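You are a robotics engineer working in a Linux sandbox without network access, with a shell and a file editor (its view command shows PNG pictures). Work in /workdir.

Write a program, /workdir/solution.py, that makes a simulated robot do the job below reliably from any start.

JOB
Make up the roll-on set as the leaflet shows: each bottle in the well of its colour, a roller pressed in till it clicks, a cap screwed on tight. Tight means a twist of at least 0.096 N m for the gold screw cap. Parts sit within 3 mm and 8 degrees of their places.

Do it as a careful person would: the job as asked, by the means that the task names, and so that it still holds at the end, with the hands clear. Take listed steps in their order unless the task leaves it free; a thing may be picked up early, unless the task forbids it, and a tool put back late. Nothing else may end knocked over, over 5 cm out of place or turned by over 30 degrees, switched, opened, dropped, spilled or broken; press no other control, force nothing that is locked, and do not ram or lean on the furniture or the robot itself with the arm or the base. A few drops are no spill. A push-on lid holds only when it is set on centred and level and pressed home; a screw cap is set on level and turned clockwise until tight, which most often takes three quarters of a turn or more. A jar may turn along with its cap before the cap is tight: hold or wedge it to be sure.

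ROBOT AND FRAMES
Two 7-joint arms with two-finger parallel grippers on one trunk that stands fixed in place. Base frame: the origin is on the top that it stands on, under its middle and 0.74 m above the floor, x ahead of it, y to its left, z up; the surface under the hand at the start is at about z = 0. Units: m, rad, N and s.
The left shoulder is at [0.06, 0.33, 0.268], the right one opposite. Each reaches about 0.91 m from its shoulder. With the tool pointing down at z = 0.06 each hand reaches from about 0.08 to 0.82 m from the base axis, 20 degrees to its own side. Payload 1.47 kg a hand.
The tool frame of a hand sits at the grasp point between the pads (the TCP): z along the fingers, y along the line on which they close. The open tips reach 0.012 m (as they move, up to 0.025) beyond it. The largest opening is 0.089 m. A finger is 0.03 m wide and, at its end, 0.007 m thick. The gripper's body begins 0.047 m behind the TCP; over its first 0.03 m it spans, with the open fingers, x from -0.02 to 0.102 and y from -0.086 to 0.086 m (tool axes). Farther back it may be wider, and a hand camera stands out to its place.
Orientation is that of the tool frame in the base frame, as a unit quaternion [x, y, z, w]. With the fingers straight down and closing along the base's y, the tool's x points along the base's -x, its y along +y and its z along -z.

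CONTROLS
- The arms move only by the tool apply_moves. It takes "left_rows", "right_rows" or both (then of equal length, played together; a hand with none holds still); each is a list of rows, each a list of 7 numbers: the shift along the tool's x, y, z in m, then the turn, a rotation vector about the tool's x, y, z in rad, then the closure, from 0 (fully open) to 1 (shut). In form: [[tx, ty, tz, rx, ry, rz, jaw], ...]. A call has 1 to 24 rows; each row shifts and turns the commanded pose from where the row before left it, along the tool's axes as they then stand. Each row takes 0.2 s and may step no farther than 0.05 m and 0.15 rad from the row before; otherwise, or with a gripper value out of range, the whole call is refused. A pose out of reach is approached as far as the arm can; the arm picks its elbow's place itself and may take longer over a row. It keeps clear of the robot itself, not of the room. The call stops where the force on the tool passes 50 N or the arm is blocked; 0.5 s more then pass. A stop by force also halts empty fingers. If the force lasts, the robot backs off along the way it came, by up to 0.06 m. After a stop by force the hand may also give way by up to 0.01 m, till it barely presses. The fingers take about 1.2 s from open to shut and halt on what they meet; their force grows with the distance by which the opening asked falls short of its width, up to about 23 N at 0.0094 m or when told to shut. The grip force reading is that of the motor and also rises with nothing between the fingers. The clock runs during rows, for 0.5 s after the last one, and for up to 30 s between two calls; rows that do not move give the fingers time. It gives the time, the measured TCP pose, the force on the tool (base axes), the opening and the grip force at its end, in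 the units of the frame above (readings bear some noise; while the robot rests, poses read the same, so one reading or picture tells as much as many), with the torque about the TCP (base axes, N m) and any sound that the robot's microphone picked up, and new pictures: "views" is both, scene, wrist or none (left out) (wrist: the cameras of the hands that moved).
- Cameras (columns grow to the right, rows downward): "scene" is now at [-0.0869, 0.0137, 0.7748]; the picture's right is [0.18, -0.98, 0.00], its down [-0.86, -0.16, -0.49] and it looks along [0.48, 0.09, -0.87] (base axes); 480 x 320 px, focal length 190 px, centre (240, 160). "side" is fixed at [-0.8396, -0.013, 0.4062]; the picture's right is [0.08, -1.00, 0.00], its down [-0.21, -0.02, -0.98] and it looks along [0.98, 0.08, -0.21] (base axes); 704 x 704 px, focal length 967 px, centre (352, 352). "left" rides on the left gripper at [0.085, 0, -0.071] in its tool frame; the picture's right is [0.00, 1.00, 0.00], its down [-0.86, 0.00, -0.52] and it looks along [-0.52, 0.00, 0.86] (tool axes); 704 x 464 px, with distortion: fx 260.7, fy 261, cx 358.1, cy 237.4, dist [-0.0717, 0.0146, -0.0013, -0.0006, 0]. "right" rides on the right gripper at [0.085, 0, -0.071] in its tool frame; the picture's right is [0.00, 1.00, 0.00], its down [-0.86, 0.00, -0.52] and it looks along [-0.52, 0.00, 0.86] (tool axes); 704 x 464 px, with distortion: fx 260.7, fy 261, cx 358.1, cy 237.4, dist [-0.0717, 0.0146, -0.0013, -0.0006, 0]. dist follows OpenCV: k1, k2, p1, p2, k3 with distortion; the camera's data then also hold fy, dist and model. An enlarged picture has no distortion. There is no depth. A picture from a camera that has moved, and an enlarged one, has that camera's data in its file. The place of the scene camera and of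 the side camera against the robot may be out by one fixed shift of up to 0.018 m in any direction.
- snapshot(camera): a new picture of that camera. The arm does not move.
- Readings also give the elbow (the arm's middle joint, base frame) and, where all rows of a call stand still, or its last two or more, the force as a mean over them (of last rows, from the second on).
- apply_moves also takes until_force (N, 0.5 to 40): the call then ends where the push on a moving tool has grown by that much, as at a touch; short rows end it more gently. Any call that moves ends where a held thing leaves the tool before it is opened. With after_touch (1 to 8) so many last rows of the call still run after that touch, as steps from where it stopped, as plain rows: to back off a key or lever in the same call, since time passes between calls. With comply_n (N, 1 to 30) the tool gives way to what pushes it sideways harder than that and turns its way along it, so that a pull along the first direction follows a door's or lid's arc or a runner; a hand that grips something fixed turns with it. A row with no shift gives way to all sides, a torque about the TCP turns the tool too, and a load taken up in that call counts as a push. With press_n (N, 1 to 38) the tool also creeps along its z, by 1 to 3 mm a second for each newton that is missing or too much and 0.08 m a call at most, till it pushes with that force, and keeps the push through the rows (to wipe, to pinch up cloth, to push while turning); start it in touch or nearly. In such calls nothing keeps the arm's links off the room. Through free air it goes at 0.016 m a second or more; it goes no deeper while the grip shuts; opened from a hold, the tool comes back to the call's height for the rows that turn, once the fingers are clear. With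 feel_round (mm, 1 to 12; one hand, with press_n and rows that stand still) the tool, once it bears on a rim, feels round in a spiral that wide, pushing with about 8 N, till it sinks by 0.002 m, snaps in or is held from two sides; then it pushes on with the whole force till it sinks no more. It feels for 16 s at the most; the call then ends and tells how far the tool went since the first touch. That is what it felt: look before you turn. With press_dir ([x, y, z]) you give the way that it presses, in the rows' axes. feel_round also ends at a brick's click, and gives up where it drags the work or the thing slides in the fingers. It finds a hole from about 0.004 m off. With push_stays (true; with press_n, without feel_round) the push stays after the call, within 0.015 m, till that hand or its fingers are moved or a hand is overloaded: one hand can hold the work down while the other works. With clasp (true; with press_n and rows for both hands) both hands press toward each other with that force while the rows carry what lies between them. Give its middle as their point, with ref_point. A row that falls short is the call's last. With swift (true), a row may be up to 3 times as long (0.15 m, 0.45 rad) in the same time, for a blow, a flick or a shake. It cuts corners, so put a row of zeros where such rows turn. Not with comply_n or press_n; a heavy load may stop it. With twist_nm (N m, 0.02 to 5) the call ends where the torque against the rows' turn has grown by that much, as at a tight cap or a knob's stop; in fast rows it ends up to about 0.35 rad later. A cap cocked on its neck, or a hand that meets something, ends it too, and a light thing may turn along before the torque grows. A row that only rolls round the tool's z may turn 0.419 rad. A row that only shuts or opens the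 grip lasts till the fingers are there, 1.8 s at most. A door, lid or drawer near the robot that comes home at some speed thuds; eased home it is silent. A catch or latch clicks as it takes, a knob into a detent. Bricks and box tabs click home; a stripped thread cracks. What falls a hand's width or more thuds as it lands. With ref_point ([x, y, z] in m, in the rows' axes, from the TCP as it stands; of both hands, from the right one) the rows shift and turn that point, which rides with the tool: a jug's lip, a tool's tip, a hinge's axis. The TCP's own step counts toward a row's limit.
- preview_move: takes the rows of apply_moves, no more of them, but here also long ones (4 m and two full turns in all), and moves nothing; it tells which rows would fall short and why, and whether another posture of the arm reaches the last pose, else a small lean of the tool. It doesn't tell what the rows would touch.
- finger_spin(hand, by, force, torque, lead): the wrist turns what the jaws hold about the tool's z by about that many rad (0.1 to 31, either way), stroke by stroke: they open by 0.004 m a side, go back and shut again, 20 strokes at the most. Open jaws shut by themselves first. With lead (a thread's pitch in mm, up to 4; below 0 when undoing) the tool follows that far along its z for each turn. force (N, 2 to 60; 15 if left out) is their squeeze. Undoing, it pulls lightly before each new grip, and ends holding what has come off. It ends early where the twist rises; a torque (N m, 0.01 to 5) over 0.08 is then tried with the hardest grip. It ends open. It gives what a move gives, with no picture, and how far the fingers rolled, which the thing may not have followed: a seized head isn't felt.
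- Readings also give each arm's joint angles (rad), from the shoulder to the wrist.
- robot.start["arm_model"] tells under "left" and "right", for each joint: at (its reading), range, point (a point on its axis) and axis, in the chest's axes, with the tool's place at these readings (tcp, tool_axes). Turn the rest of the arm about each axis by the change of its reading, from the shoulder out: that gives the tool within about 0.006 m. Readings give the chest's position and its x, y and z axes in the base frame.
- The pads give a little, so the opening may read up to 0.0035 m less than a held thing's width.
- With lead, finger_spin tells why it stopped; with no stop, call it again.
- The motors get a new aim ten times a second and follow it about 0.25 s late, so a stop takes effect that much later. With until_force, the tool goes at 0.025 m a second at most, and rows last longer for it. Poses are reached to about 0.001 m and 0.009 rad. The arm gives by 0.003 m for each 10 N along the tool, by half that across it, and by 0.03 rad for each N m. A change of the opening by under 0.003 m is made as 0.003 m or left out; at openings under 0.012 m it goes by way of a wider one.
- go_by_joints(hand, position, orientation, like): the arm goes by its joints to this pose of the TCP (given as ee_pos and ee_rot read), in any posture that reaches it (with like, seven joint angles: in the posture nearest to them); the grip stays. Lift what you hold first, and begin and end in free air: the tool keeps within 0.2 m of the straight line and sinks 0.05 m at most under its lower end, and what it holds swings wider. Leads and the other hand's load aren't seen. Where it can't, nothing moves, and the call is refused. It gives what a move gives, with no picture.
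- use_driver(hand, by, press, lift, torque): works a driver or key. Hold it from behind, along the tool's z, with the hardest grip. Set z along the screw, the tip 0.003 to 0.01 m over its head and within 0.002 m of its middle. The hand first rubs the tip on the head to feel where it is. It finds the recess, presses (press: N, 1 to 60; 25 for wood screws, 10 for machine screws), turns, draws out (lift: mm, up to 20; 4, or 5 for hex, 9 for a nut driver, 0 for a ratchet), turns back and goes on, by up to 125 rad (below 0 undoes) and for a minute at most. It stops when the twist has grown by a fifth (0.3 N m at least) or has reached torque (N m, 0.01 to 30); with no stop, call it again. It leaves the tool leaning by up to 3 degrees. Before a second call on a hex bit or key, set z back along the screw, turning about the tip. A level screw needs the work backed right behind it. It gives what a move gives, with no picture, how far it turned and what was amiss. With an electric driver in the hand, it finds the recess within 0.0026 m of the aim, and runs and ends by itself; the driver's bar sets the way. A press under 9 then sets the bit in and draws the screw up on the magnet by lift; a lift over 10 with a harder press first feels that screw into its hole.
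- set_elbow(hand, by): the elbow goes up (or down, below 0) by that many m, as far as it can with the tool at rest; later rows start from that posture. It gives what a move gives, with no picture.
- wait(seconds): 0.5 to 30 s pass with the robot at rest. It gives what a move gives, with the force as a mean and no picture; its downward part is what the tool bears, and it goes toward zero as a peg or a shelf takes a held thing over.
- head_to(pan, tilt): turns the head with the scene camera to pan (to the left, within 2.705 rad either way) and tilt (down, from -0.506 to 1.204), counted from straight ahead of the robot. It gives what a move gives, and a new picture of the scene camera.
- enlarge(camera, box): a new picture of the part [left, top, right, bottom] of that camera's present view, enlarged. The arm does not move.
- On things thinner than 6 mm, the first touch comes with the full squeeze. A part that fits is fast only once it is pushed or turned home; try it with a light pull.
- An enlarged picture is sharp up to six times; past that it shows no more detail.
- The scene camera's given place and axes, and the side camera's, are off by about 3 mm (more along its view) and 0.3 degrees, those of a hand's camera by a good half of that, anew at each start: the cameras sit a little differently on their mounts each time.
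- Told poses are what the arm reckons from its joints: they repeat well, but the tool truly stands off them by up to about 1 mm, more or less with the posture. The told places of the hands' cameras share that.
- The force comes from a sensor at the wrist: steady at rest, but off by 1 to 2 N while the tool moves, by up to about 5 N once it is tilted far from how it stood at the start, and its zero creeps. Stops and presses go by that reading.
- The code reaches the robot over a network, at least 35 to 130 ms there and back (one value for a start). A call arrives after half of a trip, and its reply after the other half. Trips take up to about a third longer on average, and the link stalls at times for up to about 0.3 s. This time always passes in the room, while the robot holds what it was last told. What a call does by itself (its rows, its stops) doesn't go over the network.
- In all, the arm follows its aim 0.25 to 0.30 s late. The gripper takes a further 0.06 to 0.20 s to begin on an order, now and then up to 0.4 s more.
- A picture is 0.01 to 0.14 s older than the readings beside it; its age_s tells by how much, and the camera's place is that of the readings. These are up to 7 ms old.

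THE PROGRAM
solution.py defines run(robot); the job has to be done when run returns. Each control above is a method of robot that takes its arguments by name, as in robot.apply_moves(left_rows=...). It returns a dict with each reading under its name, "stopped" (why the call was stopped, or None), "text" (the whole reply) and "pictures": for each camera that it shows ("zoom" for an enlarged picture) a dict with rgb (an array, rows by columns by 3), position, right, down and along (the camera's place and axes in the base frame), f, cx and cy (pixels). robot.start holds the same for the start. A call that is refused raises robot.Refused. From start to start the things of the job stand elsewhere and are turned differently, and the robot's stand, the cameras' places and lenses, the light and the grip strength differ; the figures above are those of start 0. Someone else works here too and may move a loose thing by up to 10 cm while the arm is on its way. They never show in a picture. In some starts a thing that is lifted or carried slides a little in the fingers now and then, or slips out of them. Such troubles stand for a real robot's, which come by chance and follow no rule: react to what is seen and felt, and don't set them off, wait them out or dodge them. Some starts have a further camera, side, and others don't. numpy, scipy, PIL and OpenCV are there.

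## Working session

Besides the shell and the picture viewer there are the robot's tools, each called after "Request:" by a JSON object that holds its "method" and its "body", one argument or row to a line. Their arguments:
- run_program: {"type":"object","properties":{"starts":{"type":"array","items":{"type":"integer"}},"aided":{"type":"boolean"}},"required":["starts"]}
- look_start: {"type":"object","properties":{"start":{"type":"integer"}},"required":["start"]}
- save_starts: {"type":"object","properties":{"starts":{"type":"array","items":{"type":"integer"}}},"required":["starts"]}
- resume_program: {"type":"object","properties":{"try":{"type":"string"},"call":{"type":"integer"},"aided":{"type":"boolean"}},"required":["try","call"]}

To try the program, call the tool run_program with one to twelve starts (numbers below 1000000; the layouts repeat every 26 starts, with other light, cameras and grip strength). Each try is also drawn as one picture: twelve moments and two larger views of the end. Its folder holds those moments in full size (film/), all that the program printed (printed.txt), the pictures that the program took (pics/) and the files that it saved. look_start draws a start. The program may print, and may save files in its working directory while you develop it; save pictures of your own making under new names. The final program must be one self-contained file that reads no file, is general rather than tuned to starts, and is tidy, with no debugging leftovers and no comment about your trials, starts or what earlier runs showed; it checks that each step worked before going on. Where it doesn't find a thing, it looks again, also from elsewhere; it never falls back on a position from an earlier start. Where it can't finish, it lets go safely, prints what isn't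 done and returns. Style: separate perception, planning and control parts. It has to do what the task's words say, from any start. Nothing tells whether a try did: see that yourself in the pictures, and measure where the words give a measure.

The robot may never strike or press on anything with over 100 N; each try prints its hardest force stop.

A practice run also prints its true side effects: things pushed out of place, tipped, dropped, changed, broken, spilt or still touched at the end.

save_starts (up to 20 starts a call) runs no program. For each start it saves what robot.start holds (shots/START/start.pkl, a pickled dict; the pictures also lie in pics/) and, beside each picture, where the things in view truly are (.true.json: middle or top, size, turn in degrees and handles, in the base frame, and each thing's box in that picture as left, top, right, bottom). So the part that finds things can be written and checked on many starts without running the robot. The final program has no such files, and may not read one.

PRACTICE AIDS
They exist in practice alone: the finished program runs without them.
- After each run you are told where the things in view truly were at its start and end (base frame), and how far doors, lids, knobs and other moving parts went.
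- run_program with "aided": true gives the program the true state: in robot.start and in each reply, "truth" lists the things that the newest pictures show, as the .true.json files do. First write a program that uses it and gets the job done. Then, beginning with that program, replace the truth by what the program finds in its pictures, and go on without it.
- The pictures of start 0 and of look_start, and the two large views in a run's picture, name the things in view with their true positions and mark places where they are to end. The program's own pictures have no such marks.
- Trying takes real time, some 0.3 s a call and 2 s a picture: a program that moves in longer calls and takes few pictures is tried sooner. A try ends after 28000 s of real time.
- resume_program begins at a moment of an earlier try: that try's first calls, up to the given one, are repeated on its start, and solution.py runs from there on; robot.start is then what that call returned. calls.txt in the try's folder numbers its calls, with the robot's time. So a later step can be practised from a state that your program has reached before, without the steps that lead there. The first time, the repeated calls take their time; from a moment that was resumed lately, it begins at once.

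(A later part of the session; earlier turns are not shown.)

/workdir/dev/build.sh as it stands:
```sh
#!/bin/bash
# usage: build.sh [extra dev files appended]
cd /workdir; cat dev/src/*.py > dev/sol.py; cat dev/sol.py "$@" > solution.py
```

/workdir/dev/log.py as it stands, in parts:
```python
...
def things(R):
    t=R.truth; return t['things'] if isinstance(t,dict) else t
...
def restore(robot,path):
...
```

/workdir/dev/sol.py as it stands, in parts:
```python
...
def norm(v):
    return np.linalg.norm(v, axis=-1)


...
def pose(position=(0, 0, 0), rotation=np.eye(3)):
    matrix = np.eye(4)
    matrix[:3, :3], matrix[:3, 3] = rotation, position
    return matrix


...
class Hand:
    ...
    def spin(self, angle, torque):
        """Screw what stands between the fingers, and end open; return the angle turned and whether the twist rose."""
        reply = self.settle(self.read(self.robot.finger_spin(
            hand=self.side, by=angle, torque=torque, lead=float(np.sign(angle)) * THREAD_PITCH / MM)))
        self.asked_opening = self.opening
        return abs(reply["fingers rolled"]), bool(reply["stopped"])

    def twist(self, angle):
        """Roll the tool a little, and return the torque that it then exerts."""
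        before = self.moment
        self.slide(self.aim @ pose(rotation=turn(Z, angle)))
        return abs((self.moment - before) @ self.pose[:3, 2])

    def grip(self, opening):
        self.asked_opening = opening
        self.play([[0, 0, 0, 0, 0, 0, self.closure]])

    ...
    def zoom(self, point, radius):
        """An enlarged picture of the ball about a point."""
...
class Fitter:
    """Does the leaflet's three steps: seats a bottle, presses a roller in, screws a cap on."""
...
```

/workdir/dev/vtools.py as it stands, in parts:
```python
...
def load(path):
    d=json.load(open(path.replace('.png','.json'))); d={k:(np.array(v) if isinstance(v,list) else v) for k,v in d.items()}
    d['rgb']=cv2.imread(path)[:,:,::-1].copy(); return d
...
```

Request:
{"method": "run_program", "body": {
  "starts": [0,1,2,4],
  "aided": true
}}

```text
start 0: the program ran to its end; ended at 2434 s after 2230 calls; force stops 0; side effects: none; picture: runs/034_start0/film.png
truly, at the start (base frame, m): purple roll-on bottle middle [0.515, 0.125, 0.014], turned -111.0 degrees; blue roll-on bottle middle [0.506, 0.377, 0.042], turned -155.0 degrees; green roll-on bottle middle [0.197, -0.107, 0.042], turned 68.0 degrees; red roll-on bottle middle [0.392, 0.03, 0.014], turned 139.0 degrees; roller ball insert middle [0.55, 0.215, 0.008], turned 30.0 degrees; roller ball insert middle [0.393, 0.312, 0.009], turned -177.0 degrees; roller ball insert middle [0.317, -0.034, 0.009], turned -140.0 degrees; roller ball insert middle [0.168, -0.159, 0.008], turned -6.0 degrees; gold screw cap middle [0.587, 0.378, 0.022], turned 45.0 degrees; gold screw cap middle [0.603, 0.307, 0.022], turned -43.0 degrees; gold screw cap middle [0.139, 0.074, 0.016], turned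 107.0 degrees; gold screw cap middle [0.114, -0.066, 0.022], turned -118.0 degrees; roll-on set leaflet middle [0.556, -0.018, 0.133], turned -134.0 degrees; marble oil stand middle [0.339, 0.134, 0.024], turned -135.0 degrees; roll-on board middle [0.339, 0.134, 0.011], turned -135.0 degrees
truly, at the end (base frame, m): purple roll-on bottle middle [0.408, 0.202, 0.052], turned 134.0 degrees; blue roll-on bottle middle [0.362, 0.157, 0.052], turned -135.0 degrees; green roll-on bottle middle [0.317, 0.112, 0.052], turned 133.0 degrees; red roll-on bottle middle [0.272, 0.066, 0.052], turned 43.0 degrees; roller ball insert middle [0.408, 0.202, 0.088], turned -77.0 degrees; roller ball insert middle [0.362, 0.157, 0.088], turned -125.0 degrees; roller ball insert middle [0.272, 0.066, 0.088], turned 146.0 degrees; roller ball insert middle [0.317, 0.112, 0.088], turned -125.0 degrees; gold screw cap middle [0.272, 0.066, 0.09], turned -133.0 degrees; gold screw cap middle [0.408, 0.202, 0.09], turned 45.0 degrees; gold screw cap middle [0.317, 0.112, 0.09], turned -95.0 degrees; gold screw cap middle [0.362, 0.157, 0.09], turned -134.0 degrees; marble oil stand middle [0.34, 0.134, 0.024], turned -135.0 degrees; roll-on board middle [0.34, 0.134, 0.011], turned -135.0 degrees; roll-on set leaflet middle [0.556, -0.018, 0.133], turned -134.0 degrees
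#195 Setback: the pale roller is not seen in the left hand
#408 Setback: the cap on the red bottle did not get tight
#477 Setback: the cap on the green bottle did not get tight
#548 Setback: the cap on the blue bottle did not get tight
#615 Setback: the cap on the purple bottle did not get tight
#712 Setback: no gold cap was found
#810 Setback: no gold cap was found
#911 Setback: no gold cap was found
#1011 Setback: no gold cap was found
#1110 Setback: no gold cap was found
#1210 Setback: no gold cap was found
#1309 Setback: no gold cap was found
#1404 Setback: no gold cap was found
#1503 Setback: no gold cap was found
#1599 Setback: no gold cap was found
#1696 Setback: no gold cap was found
#1796 Setback: no gold cap was found
#1895 Setback: no gold cap was found
#1995 Setback: no gold cap was found
#2097 Setback: no gold cap was found
#2199 Setback: no gold cap was found
Not done - red: cap; green: cap; blue: cap; purple: cap
real 4885 s

start 1: the program ran to its end; ended at 2390 s after 1427 calls; force stops 0; side effects: none; picture: runs/034_start1/film.png
truly, at the start (base frame, m): purple roll-on bottle middle [0.502, 0.24, 0.042], turned -123.0 degrees; blue roll-on bottle middle [0.513, 0.301, 0.042], turned 129.0 degrees; green roll-on bottle middle [0.222, -0.079, 0.042], turned -36.0 degrees; red roll-on bottle middle [0.233, -0.007, 0.042], turned 20.0 degrees; roller ball insert middle [0.448, 0.26, 0.017], turned -25.0 degrees; roller ball insert middle [0.558, 0.397, 0.017], turned -53.0 degrees; roller ball insert middle [0.29, -0.015, 0.017], turned -78.0 degrees; roller ball insert middle [0.11, -0.215, 0.009], turned -56.0 degrees; gold screw cap middle [0.411, 0.432, 0.013], turned 102.0 degrees; gold screw cap middle [0.442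, 0.447, 0.013], turned 177.0 degrees; gold screw cap middle [0.104, -0.075, 0.022], turned 168.0 degrees; gold screw cap middle [0.166, -0.033, 0.022], turned -163.0 degrees; roll-on set leaflet middle [0.466, -0.033, 0.133], turned -136.0 degrees; marble oil stand middle [0.339, 0.134, 0.024], turned -135.0 degrees; roll-on board middle [0.339, 0.134, 0.011], turned -135.0 degrees
truly, at the end (base frame, m): purple roll-on bottle middle [0.407, 0.202, 0.052], turned -135.0 degrees; blue roll-on bottle middle [0.362, 0.157, 0.052], turned -46.0 degrees; green roll-on bottle middle [0.317, 0.112, 0.052], turned 43.0 degrees; red roll-on bottle middle [0.272, 0.066, 0.052], turned 133.0 degrees; roller ball insert middle [0.407, 0.202, 0.088], turned -124.0 degrees; roller ball insert middle [0.362, 0.157, 0.088], turned -121.0 degrees; roller ball insert middle [0.317, 0.112, 0.088], turned -35.0 degrees; gold screw cap middle [0.317, 0.112, 0.09], turned -167.0 degrees; gold screw cap middle [0.272, 0.066, 0.09], turned -119.0 degrees; gold screw cap middle [0.362, 0.157, 0.09], turned -168.0 degrees; gold screw cap middle [0.239, -0.224, 0.013], turned -114.0 degrees; marble oil stand middle [0.34, 0.134, 0.024], turned -135.0 degrees; roll-on board middle [0.34, 0.134, 0.011], turned -135.0 degrees; roll-on set leaflet middle [0.476, -0.041, 0.133], turned -133.0 degrees
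#146 Setback: the pale roller is not seen in the left hand
#395 Setback: the pale roller is not seen in the left hand
#504 Setback: the cap on the red bottle did not get tight
#572 Setback: the cap on the green bottle did not get tight
#640 Setback: the cap on the blue bottle did not get tight
#701 Setback: the right arm was stopped: stopped (right hand): the arm was blocked (forearm on something outside); the commanded pose is now the measured one
#734 Setback: the right arm was stopped: stopped (right hand): the arm was blocked (forearm on something outside); the commanded pose is now the measured one
#768 Setback: the right arm was stopped: stopped (right hand): the arm was blocked (forearm on something outside); the commanded pose is now the measured one
#800 Setback: the right arm was stopped: stopped (right hand): the arm was blocked (forearm on something outside); the commanded pose is now the measured one
#886 Setback: no gold cap could be taken up
#973 Setback: no gold cap could be taken up
#1008 Setback: there is no clear way for the left arm
#1039 Setback: there is no clear way for the left arm
#1071 Setback: there is no clear way for the left arm
#1105 Setback: there is no clear way for the left arm
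#1139 Setback: there is no clear way for the left arm
#1164 Setback: the right arm was stopped: stopped (right hand): the arm was blocked (forearm on something outside); the commanded pose is now the measured one
#1199 Setback: there is no clear way for the left arm
#1231 Setback: there is no clear way for the left arm
#1263 Setback: there is no clear way for the left arm
#1295 Setback: there is no clear way for the left arm
#1332 Setback: there is no clear way for the left arm
Not done - red: cap; green: cap; blue: cap; purple: cap
real 3890 s

start 2: the program ran to its end; ended at 2352 s after 1329 calls; force stops 0; side effects: none; picture: runs/034_start2/film.png
truly, at the start (base frame, m): purple roll-on bottle middle [0.373, 0.076, 0.042], turned 48.0 degrees; blue roll-on bottle middle [0.562, 0.387, 0.042], turned 25.0 degrees; green roll-on bottle middle [0.113, 0.078, 0.014], turned -73.0 degrees; red roll-on bottle middle [0.409, 0.103, 0.042], turned 43.0 degrees; roller ball insert middle [0.483, 0.115, 0.009], turned 114.0 degrees; roller ball insert middle [0.53, 0.349, 0.017], turned 108.0 degrees; roller ball insert middle [0.324, -0.012, 0.008], turned 68.0 degrees; roller ball insert middle [0.162, -0.142, 0.018], turned -176.0 degrees; gold screw cap middle [0.351, 0.323, 0.013], turned 12.0 degrees; gold screw cap middle [0.291, 0.292, 0.013], turned -30.0 degrees; gold screw cap middle [0.015, -0.156, 0.013], turned 35.0 degrees; gold screw cap middle [0.284, -0.155, 0.013], turned -39.0 degrees; roll-on set leaflet middle [0.494, -0.081, 0.133], turned -132.0 degrees; marble oil stand middle [0.339, 0.134, 0.024], turned -135.0 degrees; roll-on board middle [0.339, 0.134, 0.011], turned -135.0 degrees
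truly, at the end (base frame, m): purple roll-on bottle middle [0.407, 0.203, 0.052], turned 135.0 degrees; blue roll-on bottle middle [0.362, 0.157, 0.052], turned -135.0 degrees; green roll-on bottle middle [0.317, 0.112, 0.052], turned 45.0 degrees; red roll-on bottle middle [0.272, 0.066, 0.052], turned 135.0 degrees; roller ball insert middle [0.407, 0.203, 0.088], turned 147.0 degrees; roller ball insert middle [0.317, 0.112, 0.088], turned -152.0 degrees; gold screw cap middle [0.272, 0.066, 0.09], turned -168.0 degrees; gold screw cap middle [0.317, 0.112, 0.09], turned -59.0 degrees; gold screw cap middle [0.362, 0.157, 0.09], turned -134.0 degrees; gold screw cap middle [0.284, -0.155, 0.013], turned -39.0 degrees; roll-on set leaflet middle [0.494, -0.081, 0.133], turned -132.0 degrees; marble oil stand middle [0.34, 0.134, 0.024], turned -135.0 degrees; roll-on board middle [0.34, 0.134, 0.011], turned -135.0 degrees
#181 Setback: the pale roller is not seen in the left hand
#431 Setback: the cap on the red bottle did not get tight
#501 Setback: the cap on the green bottle did not get tight
#602 Setback: the cap on the blue bottle did not get tight
#628 Setback: there is no clear way for the left arm
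#658 Setback: there is no clear way for the left arm
#691 Setback: there is no clear way for the left arm
#722 Setback: there is no clear way for the left arm
#752 Setback: there is no clear way for the left arm
#786 Setback: there is no clear way for the left arm
#816 Setback: there is no clear way for the left arm
#851 Setback: there is no clear way for the left arm
#880 Setback: there is no clear way for the left arm
#913 Setback: there is no clear way for the left arm
#944 Setback: there is no clear way for the left arm
#976 Setback: there is no clear way for the left arm
#1010 Setback: there is no clear way for the left arm
#1042 Setback: there is no clear way for the left arm
#1069 Setback: there is no clear way for the left arm
#1099 Setback: there is no clear way for the left arm
#1134 Setback: there is no clear way for the left arm
Not done - red: cap; green: cap; blue: cap; purple: cap
real 3754 s

start 4: the program ran to its end; ended at 2763 s after 2011 calls; force stops 0; side effects: pressed on wallx- with the arm or base; picture: runs/034_start4/film.png
truly, at the start (base frame, m): purple roll-on bottle middle [0.505, 0.158, 0.033], turned -158.0 degrees; blue roll-on bottle middle [0.646, 0.266, 0.014], turned -17.0 degrees; green roll-on bottle middle [0.177, -0.099, 0.042], turned -77.0 degrees; red roll-on bottle middle [0.221, -0.049, 0.042], turned 114.0 degrees; roller ball insert middle [0.48, 0.262, 0.018], turned -108.0 degrees; roller ball insert middle [0.269, 0.196, 0.012], turned 130.0 degrees; roller ball insert middle [0.391, 0.047, 0.008], turned -32.0 degrees; roller ball insert middle [0.093, -0.169, 0.009], turned -39.0 degrees; gold screw cap middle [0.573, 0.504, 0.013], turned -107.0 degrees; gold screw cap middle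 [0.387, 0.406, 0.013], turned 157.0 degrees; gold screw cap middle [0.091, -0.044, 0.022], turned -50.0 degrees; gold screw cap middle [0.169, 0.14, 0.013], turned 9.0 degrees; roll-on set leaflet middle [0.478, -0.081, 0.133], turned -140.0 degrees; marble oil stand middle [0.339, 0.134, 0.024], turned -135.0 degrees; roll-on board middle [0.339, 0.134, 0.011], turned -135.0 degrees
truly, at the end (base frame, m): purple roll-on bottle middle [0.409, 0.203, 0.052], turned 45.0 degrees; blue roll-on bottle middle [0.363, 0.158, 0.052], turned 45.0 degrees; green roll-on bottle middle [0.318, 0.112, 0.052], turned 45.0 degrees; red roll-on bottle middle [0.272, 0.068, 0.052], turned -135.0 degrees; roller ball insert middle [0.272, 0.068, 0.088], turned -169.0 degrees; roller ball insert middle [0.363, 0.158, 0.088], turned 44.0 degrees; roller ball insert middle [0.409, 0.203, 0.088], turned 110.0 degrees; roller ball insert middle [0.093, -0.169, 0.009], turned -39.0 degrees; gold screw cap middle [0.272, 0.068, 0.09], turned -154.0 degrees; gold screw cap middle [0.363, 0.158, 0.09], turned -135.0 degrees; gold screw cap middle [0.409, 0.203, 0.09], turned -61.0 degrees; gold screw cap middle [0.299, 0.315, 0.016], turned 109.0 degrees; roll-on set leaflet middle [0.478, -0.081, 0.133], turned -140.0 degrees; marble oil stand middle [0.34, 0.135, 0.024], turned -135.0 degrees; roll-on board middle [0.34, 0.135, 0.011], turned -135.0 degrees
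eft hand
#376 Setback: there is no room to lay the pale roller down
#376 Setback: there is no room to lay the pale roller down
#376 Setback: there is no room to lay the pale roller down
#424 Setback: the pale roller left the left hand
#585 Setback: there is no clear way for the right arm
#629 Setback: there is no clear way for the right arm
#673 Setback: there is no clear way for the right arm
#744 Setback: the cap on the red bottle did not get tight
#813 Setback: the cap on the blue bottle did not get tight
#849 Setback: the gold cap left the left hand
#951 Setback: the gold cap did not go into its place
#1042 Setback: the gold cap did not go into its place
#1105 Setback: the cap on the purple bottle did not get tight
#1139 Setback: the gold cap left the left hand
#1254 Setback: the gold cap did not go into its place
#1343 Setback: the gold cap did not go into its place
#1429 Setback: the gold cap did not go into its place
#1445 Setback: there is no clear way for the right arm
#1454 Setback: there is no clear way for the right arm
#1463 Setback: there is no clear way for the right arm
#1551 Setback: no gold cap was found
#1558 Setback: the right arm was stopped: stopped (right hand): the arm was blocked (forearm on something outside); the commanded pose is now the measured one
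#1559 Setback: the right arm was stopped: stopped (right hand): the arm was blocked (forearm on something outside); the commanded pose is now the measured one
#1560 Setback: the right arm was stopped: stopped (right hand): the arm was blocked (forearm on something outside); the commanded pose is now the measured one
#1565 Setback: the right arm was stopped: stopped (right hand): the arm was blocked; the commanded pose is now the measured one
#1568 Setback: the right arm was stopped: stopped (right hand): the arm was blocked (forearm on something outside); the commanded pose is now the measured one
#1572 Setback: the right arm was stopped: stopped (right hand): the arm was blocked (forearm on something outside); the commanded pose is now the measured one
#1574 Setback: the right arm was stopped: stopped (right hand): the arm was blocked (forearm on something outside); the commanded pose is now the measured one
#1574 Setback: there is no room to lay the gold cap down
#1665 Setback: no gold cap was found
#1764 Setback: the gold cap did not go into its place
#1852 Setback: the gold cap did not go into its place
Not done - red: cap; green: roller, cap; blue: cap; purple: cap
real 5299 s
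```

```bash
cd /workdir; sed -n 1,200p runs/034_start0/events.txt | cut -c1-220 | awk 'NR<=140'
```

```text
#51 t24 r79 surveyed [('red', [0.393, 0.029, 0.014], 90, 1), ('green', [0.197, -0.106, 0.042], 0, 1), ('blue', [0.506, 0.377, 0.042], 0, 1), ('purple', [0.516, 0.124, 0.014], 90, 1), ('pale', [0.394, 0.311, 0.007], 86, 0
#51 t24 r79 checkpoint 51 call 51
#51 t24 r79 STEP seat_bottle red
#51 t24 r79  pick red bottle right pass [0.393 0.029 0.014] tilt 90 flat 1 cost 2.0 open 40 pitch 90 lean 0
#58 t45 r102   taken 0.0281
#63 t60 r132   held red bottle 1 fit [ 0.1 -0.4 -0.1] -0.0 true (array([ 1.3,  0.9, -0.4]), 45, 45)
#65 t61 r135   held red bottle 2 fit [ 1.  -0.3 -0.2] 0.1 true (array([ 1.3,  0.9, -0.4]), 45, 45)
#73 t72 r157   held red bottle 1 fit [ 0.  -0.2  0.3] -0.1 true (array([-0.5,  0. ,  0.8]), 0, 0)
#74 t72 r159   lined left well-true None dz 1.5
#77 t79 r168    press 4 [-1.  -0.4  3.4] [-0.1 -0.1 -0.3] False
#78 t81 r172    press 6 [-0.7 -0.2 -0.9] [-0.5 -0.1  5.2] False
#79 t84 r177    press 6 [-0.9 -0.1 -0.9] [1.  0.  4.6] False
#81 t87 r180 checkpoint 81 call 81
#81 t87 r180 STEP seat_bottle green
#81 t87 r180  pick green bottle left fit [ 0.197 -0.106  0.042] tilt 0 flat 1 cost 0.2 open 40 pitch 0 lean 0
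#89 t99 r196   taken 0.0281
#91 t102 r201   held green bottle 1 fit [ 0.  -0.1 -0.2] -0.2 true (array([-0.1, -0.5,  0.2]), 1, 0)
#92 t102 r203   lined left well-true None dz 1.5
#95 t108 r212    press 4 [-1.6  0.2 10.3] [ 0.4 -0.3 -0.1] False
#96 t110 r217    press 6 [-1.   0.1 -1.5] [-0.5  0.4  4.4] False
#97 t113 r221    press 6 [-1.3  0.2 -1.6] [ 1.1 -0.8  5. ] False
#99 t117 r226 checkpoint 99 call 99
#99 t117 r226 STEP seat_bottle blue
#99 t117 r227  pick blue bottle left fit [0.506 0.377 0.042] tilt 0 flat 1 cost 0.3 open 40 pitch 0 lean 0
#106 t127 r240   taken 0.0281
#108 t129 r244   held blue bottle 1 fit [ 0.  -0.2 -0.4] 0.1 true (array([-0.5, -1. , -1. ]), 0, 0)
#109 t129 r245   lined left well-true None dz 1.4
#112 t135 r254    press 4 [-0.8  0.1  2.7] [ 0.  -0.2 -0.6] False
#113 t138 r258    press 6 [-0.7 -0.  -1.5] [-0.2 -0.3  4.2] False
#114 t140 r262    press 6 [-0.6 -0.1 -1.5] [-1.   0.1  6.6] False
#116 t143 r265 checkpoint 116 call 116
#116 t143 r265 STEP seat_bottle purple
#116 t143 r265  pick purple bottle right pass [0.516 0.124 0.014] tilt 90 flat 1 cost 1.5 open 40 pitch 90 lean 0
#124 t158 r280   taken 0.0281
#130 t168 r295   held purple bottle 1 fit [ 0.5  0.6 -1. ] -0.2 true (array([ 1.3,  0.7, -0.2]), 45, 45)
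#132 t169 r297   held purple bottle 2 fit [ 0.7  0.4 -0.9] -0.4 true (array([ 1.3,  0.7, -0.2]), 45, 45)
#140 t183 r319   held purple bottle 1 fit [-0.  -0.2  0.3] -0.5 true (array([-1.9,  0. ,  1.3]), 0, 0)
#141 t183 r320   lined left well-true None dz 2.1
#144 t189 r329    press 4 [-1.3  0.6  2.3] [ 0.1  0.  -0.4] False
#145 t192 r334    press 6 [-0.4 -0.1 -1.1] [-0.5 -0.6  5.6] False
#146 t194 r339    press 6 [-0.4 -0.2 -1.1] [-0.7 -0.6  5.9] False
#148 t197 r343 checkpoint 148 call 148
#148 t197 r343 STEP press_roller red
#148 t197 r343  pick pale roller left pass [ 0.317 -0.034  0.012] tilt 105 flat 0 cost 1.4 open 27 pitch 90 lean 15
#155 t209 r356   taken 0.0113
#161 t224 r386   held pale roller 1 fit [-2.7 -0.7  0.5] 0.3 true (array([-1.3, -0.8,  2.2]), 45, 45)
#163 t225 r388   held pale roller 2 fit [-2.4 -0.7  0.6] 1.0 true (array([-1.3, -0.8,  2.2]), 45, 45)
#169 t235 r405   refused go_by_joints it found no way there; nothing moved
#169 t235 r406   refused go_by_joints it found no way there; nothing moved
#173 t242 r417   held pale roller 1 fit [ 0.  -0.5 -1.2] 0.2 true (array([-0.4,  0.1,  1.1]), 1, 0)
#174 t242 r418   lined right well-true [0.4 0.8] dz 1.6
#177 t248 r428    press 4 [ 0.5 -0.4  1.2] [-0.2  0.3  3.6] False
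#178 t250 r432    press 9 [ 0.4 -0.7  1. ] [-0.6 -0.2  8.8] False
#179 t252 r435    press 12 [ 0.3 -0.9  0.8] [-0.1 -0.8 11.8] False
#180 t253 r440   apply_moves:  ['heard: snap']
#180 t253 r440    press 15 [ 0.4 -0.7 -0.3] [ 0.1 -1.  14.8] True
#183 t257 r444 checkpoint 183 call 183
#183 t257 r444 STEP press_roller green
#183 t257 r444  pick pale roller left pass [0.552 0.214 0.009] tilt 100 flat 1 cost 1.9 open 27 pitch 90 lean 10
#190 t271 r460   taken 0.0113
#195 t289 r486   held pale roller 1 fit None None true (array([-0.2,  0.1, -1.2]), 45, 45)
#195 t289 r486 SETBACK the pale roller is not seen in the left hand ['attempt', 'press_roller', 'fetch', 'pass_on']
#200 t296 r494  lay down pale roller
#204 t301 r502   apply_moves: stopped in row 2 (left hand): FORCE 
#234 t325 r549 surveyed [('pale', [0.394, 0.311, 0.007], 88, 0), ('pale', [0.168, -0.157, 0.009], 101, 1), ('pale', [0.16, 0.247, 0.009], 100, 1), ('gold', [0.14, 0.075, 0.016], 180, 1), ('gold', [0.114, -0.065, 0.022], 
#234 t325 r549 checkpoint 234 call 234
#234 t325 r549 STEP press_roller blue
#234 t325 r549  pick pale roller left pass [0.394 0.311 0.007] tilt 88 flat 0 cost 2.5 open 27 pitch 90 lean 2
#241 t342 r567   taken 0.0113
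#245 t349 r578   held pale roller 1 fit [-1.  -0.4 -2.3] 1.7 true (array([ 0.5, -0.4, -0.1]), 46, 45)
#247 t350 r581   held pale roller 2 fit [-1.  -0.5 -2.2] 1.8 true (array([ 0.5, -0.4, -0.1]), 46, 45)
#258 t367 r605   held pale roller 1 fit [ 0.1 -0.3  0.1] 0.0 true (array([-0.7,  0.1,  1.7]), 1, 0)
#259 t367 r606   lined right well-true [0.7 1.6] dz 1.7
#262 t373 r617    press 4 [0.3 0.1 0.6] [0.3 0.5 3.3] False
#263 t375 r620    press 9 [ 0.  -0.6  0.5] [-0.4 -1.1  9.1] False
#264 t377 r625    press 12 [ 0.  -0.6  0.4] [-0.2 -0.7 11.5] False
#265 t379 r628    press 15 [ 0.  -0.6  0.2] [-0.4 -0.9 14.9] False
#266 t381 r631   apply_moves:  ['heard: snap']
#266 t381 r631    press 18 [ 0.5 -0.4 -0.8] [-0.9 -1.  17.8] True
#269 t384 r636 checkpoint 269 call 269
#269 t384 r636 STEP press_roller purple
#269 t384 r637  pick pale roller left pass [0.16  0.247 0.009] tilt 100 flat 1 cost 3.9 open 22 pitch 90 lean 18
#278 t399 r653   taken 0.0113
#283 t408 r666   held pale roller 1 fit [-1.2 -0.6 -1.3] 0.5 true (array([-0.8, -0.3, -0. ]), 45, 45)
#285 t409 r669   held pale roller 2 fit [-1.3 -0.6 -1.5] 0.4 true (array([-0.8, -0.3, -0. ]), 45, 45)
#295 t424 r691   held pale roller 1 fit [ 0.1 -0.2  0. ] 0.1 true (array([0.1, 0.6, 1.9]), 1, 0)
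#296 t424 r692   lined right well-true [1. 1.] dz 2.0
#299 t430 r699    press 4 [-0.3 -0.1  0.6] [-0.9 -0.1  4.5] False
#300 t432 r702    press 9 [-0.5 -0.3  0.5] [-1.1 -1.4  9.4] False
#301 t434 r705    press 12 [-0.3 -0.1  0.4] [-0.8 -1.2 12.7] False
#302 t436 r708    press 15 [-0.4 -0.   0.2] [-0.2 -0.2 14.7] False
#303 t438 r710   apply_moves:  ['heard: snap']
#303 t438 r710    press 18 [ 0.1  0.4 -1. ] [ 0.3  0.9 16.4] True
#306 t441 r714 checkpoint 306 call 306
#306 t441 r714 STEP press_roller green
#306 t441 r718  pick pale roller right shift [ 0.168 -0.157  0.009] tilt 101 flat 1 cost 6.1 open 36 pitch 100 lean 15
#313 t455 r733   taken 0.0244
#313 t455 r733  lay down pale roller
#316 t461 r742   apply_moves: stopped in row 13 (right hand): FORCE 
#333 t480 r772 surveyed [('pale', [0.224, -0.209, 0.009], 101, 1)]
#333 t480 r772  pick pale roller right pass [ 0.224 -0.209  0.009] tilt 101 flat 1 cost 1.9 open 27 pitch 90 lean 11
#340 t495 r789   taken 0.0113
#342 t499 r796   refused go_by_joints it found no way there; nothing moved
#346 t503 r805   held pale roller 1 fit [ 0.1 -1.1  0.3] 0.5 true (array([1.7, 0.3, 0.2]), 45, 45)
#348 t504 r809   held pale roller 2 fit [ 0.6 -1.   0.3] 0.1 true (array([1.7, 0.3, 0.2]), 45, 45)
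#357 t517 r838   held pale roller 1 fit [ 0.4 -0.3  1.2] 0.5 true (array([-0.7, -0.5,  1.5]), 1, 0)
#358 t517 r841   lined left well-true [ 0.9 -0.6] dz 1.2
#361 t523 r858    press 4 [ 0.5 -0.1  0.5] [-0.2  0.   3.9] False
#362 t525 r862    press 9 [ 0.6 -0.   0.3] [-0.8  0.8  8.7] False
#363 t526 r867    press 12 [ 0.4 -0.1  0.2] [-0.3  0.7 11.8] False
#364 t528 r872   apply_moves:  ['heard: snap']
#364 t528 r872    press 15 [-0.1 -0.2 -0.9] [-1.   0.3 13.2] True
#367 t532 r879 checkpoint 367 call 367
#367 t532 r879 STEP screw_cap red
#367 t532 r880  pick gold cap left pass [0.589 0.378 0.022] tilt 90 flat 1 cost 1.3 open 38 pitch 90 lean 0
#374 t543 r897   taken 0.0253
#378 t549 r910   held gold cap 1 fit [ 0.3  0.6 -1.5] 0.5 true (array([-0.6, -0.1,  0.5]), 45, 45)
#380 t550 r913   held gold cap 2 fit [ 0.5  0.7 -1.4] 0.5 true (array([-0.6, -0.1,  0.5]), 45, 45)
#386 t560 r933   refused go_by_joints it found no way there; nothing moved
#386 t560 r934   refused go_by_joints it found no way there; nothing moved
#390 t567 r948   held gold cap 1 fit [-0.1 -0.3 -1.2] -0.1 true (array([0.2, 0. , 0. ]), 1, 0)
#391 t567 r950   lined right well-true [0.8 1.2] dz 1.7
#394 t573 r961    press 4 [ 0.1 -0.4 -1.2] [-0.4 -0.2  4.3] False
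#397 t634 r1071   finger_spin: the twist at the wrist rose to the torque asked for 
#397 t634 r1071    spin (12.113, True) [ 0.1  0.  -7. ]
#399 t636 r1076    twist 0.01
#400 t648 r1093   finger_spin: the twist at the wrist rose to the torque asked for 
#400 t648 r1093    spin (0.035, True) [-0.   0.  -7.1]
#402 t650 r1096    twist 0.02
#403 t662 r1112   finger_spin: the twist at the wrist rose to the torque asked for 
#403 t662 r1112    spin (0.035, True) [-0.5  0.  -7.2]
#405 t664 r1116    twist 0.0
#406 t676 r1136   finger_spin: the twist at the wrist rose to the torque asked for 
#406 t676 r1136    spin (0.14, True) [-0.8  0.1 -7.4]
#408 t678 r1139    twist 0.02
#408 t678 r1139 SETBACK the cap on the red bottle did not get tight ['attempt', 'screw_cap']
#435 t701 r1183 surveyed [('gold', [0.14, 0.075, 0.016], 180, 1), ('gold', [0.114, -0.065, 0.022], 90, 1), ('gold', [0.604, 0.306, 0.022], 90, 1)]
#435 t701 r1183 checkpoint 435 call 435
#435 t701 r1183 STEP screw_cap green
#435 t701 r1184  pick gold cap right pass [0.14  0.075 0.016] tilt 180 flat 1 cost 1.2 open 38 pitch 180 lean 0
```

```bash
cd /workdir; ls runs/034_start0 | grep -v ckpt; grep -n "^39[5-9] \|^40[0-9] " runs/034_start0/trace.txt | cut -c1-300; sed -n 395,402p runs/034_start0/calls.txt | cut -c1-400; grep -h "spin (\|twist 0" runs/034_start*/events.txt | cut -c1-100 | head -80
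```

```text
calls.txt
events.txt
film
film.png
held.pkl
pics
printed.txt
solution.py
trace.txt
274:395 574.4 apply_moves right {'right_rows': [0.0, 0.0, 0.0, 0.0, 0.0, 0.0, 1, 0.6]} -> [0.2712, 0.0669, 0.1184] [1.131, 0.089, -0.051, 2.276, 0.009, 0.777, 1.857] [0.5, 0.3, 0.4] 0.0357 
275:396 575.2 apply_moves right {'right_rows': [-0.0002, 0.0001, -0.0021, 0.0008, 0.0018, 0.0043, 1, 0.6]} -> [0.2712, 0.0673, 0.1205] [1.133, 0.089, -0.051, 2.267, 0.002, 0.791, 1.873] [0.4, 0.5, 0.4] 0.0357 
276:397 633.9 finger_spin right {'by': 15, 'torque': 0.14, 'lead': 3.0} -> [0.2718, 0.067, 0.1141] [0.742, 0.108, 0.342, 2.272, -0.052, 0.775, 0.948] [0.3, 0.3, 0.7] 0.0389 the twist at the wrist rose to the torque asked for
277:398 635.1 apply_moves right {'right_rows': [0.0, 0.0, 0.0, 0.0, 0.0, 0.0, 1, 1.0]} -> [0.2718, 0.067, 0.1142] [0.742, 0.108, 0.342, 2.272, -0.051, 0.775, 0.948] [0.3, 0.4, 0.9] 0.0253 
278:399 636.0 apply_moves right {'right_rows': [0.0, 0.0, 0.0, 0.0, -0.0, 0.04, 1, 1.0]} -> [0.2717, 0.0671, 0.1141] [0.744, 0.108, 0.34, 2.272, -0.049, 0.773, 0.986] [0.1, 0.4, 0.7] 0.0253 
279:400 647.9 finger_spin right {'by': 15, 'torque': 0.14, 'lead': 3.0} -> [0.2717, 0.067, 0.114] [0.749, 0.106, 0.333, 2.274, -0.045, 0.771, 1.134] [0.3, 0.2, 0.7] 0.0384 the twist at the wrist rose to the torque asked for
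280:401 649.4 apply_moves right {'right_rows': [0.0, 0.0, 0.0, 0.0, 0.0, 0.0, 1, 1.0]} -> [0.2717, 0.067, 0.114] [0.749, 0.106, 0.333, 2.274, -0.044, 0.771, 1.134] [0.3, 0.2, 0.9] 0.0255 
281:402 650.1 apply_moves right {'right_rows': [0.0, 0.0, 0.0, 0.0, -0.0, 0.04, 1, 1.0]} -> [0.2717, 0.067, 0.114] [0.75, 0.106, 0.332, 2.274, -0.044, 0.77, 1.173] [0.2, 0.3, 0.8] 0.0255 
282:403 662.1 finger_spin right {'by': 15, 'torque': 0.14, 'lead': 3.0} -> [0.2712, 0.067, 0.1139] [0.757, 0.105, 0.325, 2.279, -0.037, 0.766, 1.379] [0.2, 0.2, 0.6] 0.0384 the twist at the wrist rose to the torque asked for
283:404 663.5 apply_moves right {'right_rows': [0.0, 0.0, 0.0, 0.0, 0.0, 0.0, 1, 1.0]} -> [0.2711, 0.067, 0.1139] [0.757, 0.105, 0.325, 2.278, -0.037, 0.766, 1.379] [0.2, 0.2, 0.8] 0.0255 
284:405 664.3 apply_moves right {'right_rows': [0.0, 0.0, 0.0, -0.0, 0.0, 0.04, 1, 1.0]} -> [0.2712, 0.067, 0.1139] [0.759, 0.105, 0.323, 2.278, -0.037, 0.766, 1.419] [0.3, 0.1, 0.7] 0.0255 
285:406 676.3 finger_spin right {'by': 15, 'torque': 0.14, 'lead': 3.0} -> [0.2709, 0.0671, 0.1137] [0.768, 0.103, 0.316, 2.279, -0.037, 0.764, 1.606] [0.3, 0.4, 0.8] 0.0389 the twist at the wrist rose to the torque asked for
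286:407 677.7 apply_moves right {'right_rows': [0.0, 0.0, 0.0, 0.0, 0.0, 0.0, 1, 1.0]} -> [0.2709, 0.0671, 0.1137] [0.768, 0.105, 0.316, 2.279, -0.037, 0.764, 1.606] [0.2, 0.3, 0.7] 0.0255 
287:408 678.5 apply_moves right {'right_rows': [0.0, 0.0, 0.0, -0.0, -0.0, 0.04, 1, 1.0]} -> [0.2708, 0.0673, 0.1137] [0.77, 0.105, 0.314, 2.279, -0.035, 0.764, 1.644] [0.0, 0.8, 0.8] 0.0255 
395 574.4 s apply_moves
396 575.2 s apply_moves
397 633.9 s finger_spin
398 635.1 s apply_moves
399 636.0 s apply_moves
400 647.9 s finger_spin
401 649.4 s apply_moves
402 650.1 s apply_moves
#397 t634 r1071    spin (12.113, True) [ 0.1  0.  -7. ]
#399 t636 r1076    twist 0.01
#400 t648 r1093    spin (0.035, True) [-0.   0.  -7.1]
#402 t650 r1096    twist 0.02
#403 t662 r1112    spin (0.035, True) [-0.5  0.  -7.2]
#405 t664 r1116    twist 0.0
#406 t676 r1136    spin (0.14, True) [-0.8  0.1 -7.4]
#408 t678 r1139    twist 0.02
#466 t814 r1402    spin (12.27, True) [ -0.5   0.9 -10.1]
#468 t816 r1407    twist 0.0
#469 t828 r1423    spin (0.14, True) [ -0.1   0.6 -10.1]
#471 t830 r1426    twist 0.01
#472 t842 r1440    spin (0.035, True) [ -0.3   0.5 -10.1]
#474 t844 r1443    twist 0.01
#475 t856 r1458    spin (0.035, True) [ -0.4   0.4 -10.2]
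#477 t858 r1462    twist 0.01
#537 t996 r1679    spin (12.305, True) [-0.6 -0.1 -7.6]
#539 t998 r1684    twist 0.01
#540 t1010 r1709    spin (0.035, True) [-0.2 -0.  -7.8]
#542 t1012 r1713    twist 0.01
#543 t1024 r1733    spin (0.035, True) [-0.2 -0.1 -8. ]
#545 t1026 r1737    twist 0.0
#546 t1038 r1755    spin (0.035, True) [-1.   0.2 -8. ]
#548 t1040 r1760    twist 0.01
#604 t1173 r2003    spin (12.462, True) [ 0.1 -0.1 -7.4]
#606 t1175 r2009    twist 0.01
#607 t1186 r2034    spin (0.14, True) [ 0.4 -0.1 -7.6]
#609 t1188 r2039    twist 0.01
#610 t1200 r2064    spin (0.035, True) [ 0.6 -0.3 -7.8]
#612 t1202 r2069    twist 0.0
#613 t1214 r2091    spin (0.035, True) [ 0.6 -0.4 -8.1]
#615 t1216 r2096    twist 0.02
#493 t733 r1261    spin (12.235, True) [ 0.1  0.5 -8.9]
#495 t735 r1266    twist 0.0
#496 t747 r1286    spin (0.035, True) [ 0.3  0.6 -9. ]
#498 t749 r1290    twist 0.0
#499 t761 r1310    spin (0.035, True) [ 0.1  0.6 -9.1]
#501 t763 r1315    twist 0.01
#502 t775 r1335    spin (0.035, True) [ 0.1  0.5 -9.2]
#504 t777 r1341    twist 0.01
#561 t907 r1544    spin (12.13, True) [-0.5  0.1 -7.7]
#563 t910 r1548    twist 0.0
#564 t921 r1566    spin (0.035, True) [ 0.3  0.4 -8. ]
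#566 t923 r1570    twist 0.02
#567 t935 r1588    spin (0.035, True) [-0.1  0.5 -8.3]
#569 t937 r1592    twist 0.0
#570 t949 r1610    spin (0.035, True) [ 0.   0.4 -8.5]
#572 t951 r1614    twist 0.03
#629 t1080 r1862    spin (12.287, True) [ 0.3 -0.3 -6.9]
#631 t1082 r1867    twist 0.02
#632 t1094 r1889    spin (0.035, True) [ 0.6  0.2 -7.1]
#634 t1096 r1893    twist 0.0
#635 t1108 r1913    spin (0.035, True) [ 0.9  0.5 -7.1]
#637 t1110 r1917    twist 0.01
#638 t1122 r1939    spin (0.035, True) [ 0.9  0.5 -7.2]
#640 t1124 r1944    twist 0.01
#420 t700 r1145    spin (12.427, True) [ 0.8 -0.  -7.6]
#422 t703 r1150    twist 0.0
#423 t715 r1169    spin (0.122, True) [ 0.8 -0.3 -7.8]
#425 t717 r1173    twist 0.01
#426 t730 r1192    spin (0.017, True) [ 0.6 -0.3 -7.9]
#428 t732 r1196    twist 0.0
#429 t744 r1215    spin (0.035, True) [ 0.6 -0.2 -8. ]
#431 t746 r1220    twist 0.0
#490 t882 r1459    spin (12.636, True) [ 0.2  0.6 -6.5]
#492 t885 r1463    twist 0.0
#493 t897 r1479    spin (0.017, True) [ 0.3  0.3 -6.5]
#495 t899 r1482    twist 0.03
#496 t912 r1500    spin (0.035, True) [ 0.3  0.2 -6.6]
#498 t914 r1504    twist 0.01
#499 t926 r1519    spin (0.14, True) [ 0.9 -0.2 -6.6]
#501 t928 r1522    twist 0.0
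#591 t1139 r1909    spin (12.235, True) [-0.3  0.7 -8.3]
#593 t1141 r1914    twist 0.01
#594 t1153 r1937    spin (0.035, True) [-0.3  0.8 -8.4]
#596 t1156 r1942    twist 0.01
#597 t1168 r1963    spin (0.017, True) [-0.3  1.1 -8.4]
#599 t1170 r1968    twist 0.019
#600 t1182 r1990    spin (0.122, True) [-0.1  1.5 -8.5]
#602 t1185 r1994    twist 0.01
```

```bash
cd /workdir; cat > dev/e9.py <<'E'
def run(robot):
    R,hands,scene,P,arms,S,H=restore(robot,'031_start0/ckpt_open'); F=Fitter(arms,P,scene,H); R.n=278
    h=hands['left']; goal=np.load('/workdir/runs/031_start0/goal.npy'); A=goal[:3,:3]; h.aim=h.pose; h.load=None
    cap=lambda: [(t['centre'],t['yaw'],t['tilt']) for t in things(R) if norm(np.array(t['centre'][:2])-goal[:2,3])<0.015 and 'roller' not in t['name']]
    for k in range(2):
        h.grip(0); print('grip',h.moment,h.posture[6]); h.zoom(h.pose[:3,3],0.04); print(cap())
        for i in range(4): print(h.twist(0.04),h.moment,h.posture[6])
        h.zoom(h.pose[:3,3],0.04); print(cap())
        if k==0: print(h.spin(15,0.14),h.moment,h.posture[6]); h.zoom(h.pose[:3,3],0.04); print(cap())
E
dev/build.sh dev/log.py dev/e9.py
```

```text
(no output)
```

Request:
{"method": "resume_program", "body": {
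  "try": "032_start0",
  "call": 277,
  "aided": true
}}

```text
start 0: the program ran to its end; ended at 498 s after 16 calls; force stops 0; side effects: oils cap is still touched; picture: runs/035_start0/film.png
truly, at the start (base frame, m): purple roll-on bottle middle [0.515, 0.125, 0.014], turned -111.0 degrees; blue roll-on bottle middle [0.506, 0.377, 0.042], turned -155.0 degrees; green roll-on bottle middle [0.197, -0.107, 0.042], turned 68.0 degrees; red roll-on bottle middle [0.392, 0.03, 0.014], turned 139.0 degrees; roller ball insert middle [0.55, 0.215, 0.008], turned 30.0 degrees; roller ball insert middle [0.393, 0.312, 0.009], turned -177.0 degrees; roller ball insert middle [0.317, -0.034, 0.009], turned -140.0 degrees; roller ball insert middle [0.168, -0.159, 0.008], turned -6.0 degrees; gold screw cap middle [0.587, 0.378, 0.022], turned 45.0 degrees; gold screw cap middle [0.603, 0.307, 0.022], turned -43.0 degrees; gold screw cap middle [0.139, 0.074, 0.016], turned 107.0 degrees; gold screw cap middle [0.114, -0.066, 0.022], turned -118.0 degrees; roll-on set leaflet middle [0.556, -0.018, 0.133], turned -134.0 degrees; marble oil stand middle [0.339, 0.134, 0.024], turned -135.0 degrees; roll-on board middle [0.339, 0.134, 0.011], turned -135.0 degrees
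truly, at the end (base frame, m): purple roll-on bottle middle [0.408, 0.202, 0.052], turned 135.0 degrees; blue roll-on bottle middle [0.363, 0.157, 0.052], turned 135.0 degrees; green roll-on bottle middle [0.317, 0.112, 0.052], turned 133.0 degrees; red roll-on bottle middle [0.272, 0.066, 0.052], turned 45.0 degrees; roller ball insert middle [0.55, 0.215, 0.008], turned 30.0 degrees; roller ball insert middle [0.393, 0.311, 0.009], turned -137.0 degrees; roller ball insert middle [0.168, -0.159, 0.008], turned -6.0 degrees; gold screw cap middle [0.587, 0.378, 0.022], turned 45.0 degrees; gold screw cap middle [0.603, 0.307, 0.022], turned -43.0 degrees; gold screw cap middle [0.317, 0.112, 0.09], turned 82.0 degrees; gold screw cap middle [0.114, -0.066, 0.022], turned -118.0 degrees; marble oil stand middle [0.34, 0.134, 0.024], turned -135.0 degrees; roll-on board middle [0.34, 0.134, 0.011], turned -135.0 degrees; roll-on set leaflet middle [0.556, -0.018, 0.133], turned -134.0 degrees
grip [0.03 0.   0.  ] -1.775
[([0.317, 0.112, 0.052], 133.0, 0), ([0.317, 0.111, 0.09], 93.0, 0)]
0.1499490026189197 [0.03 0.02 0.15] -1.808
1.516952646261852e-05 [0.   0.03 0.15] -1.848
0.019884187002162757 [0.03 0.03 0.17] -1.89
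0.009941347508018752 [0.02 0.01 0.16] -1.929
[([0.317, 0.112, 0.052], 133.0, 0), ([0.317, 0.112, 0.09], 86.0, 0)]
(0.925, True) [ 0.03  0.01 -0.01] 0.059
[([0.317, 0.112, 0.052], 137.0, 0), ([0.317, 0.112, 0.09], 90.0, 0)]
grip [ 0.    0.02 -0.02] 0.059
[([0.317, 0.112, 0.052], 137.0, 0), ([0.317, 0.111, 0.09], 90.0, 1)]
0.01983822281058371 [-0.02  0.03  0.  ] 0.019
0.12005780861348339 [0.02 0.05 0.12] -0.01
0.050038415097133186 [0.01 0.04 0.17] -0.052
0.05025069824377325 [0.03 0.02 0.22] -0.091
[([0.317, 0.112, 0.052], 133.0, 0), ([0.317, 0.112, 0.09], 82.0, 0)]
```

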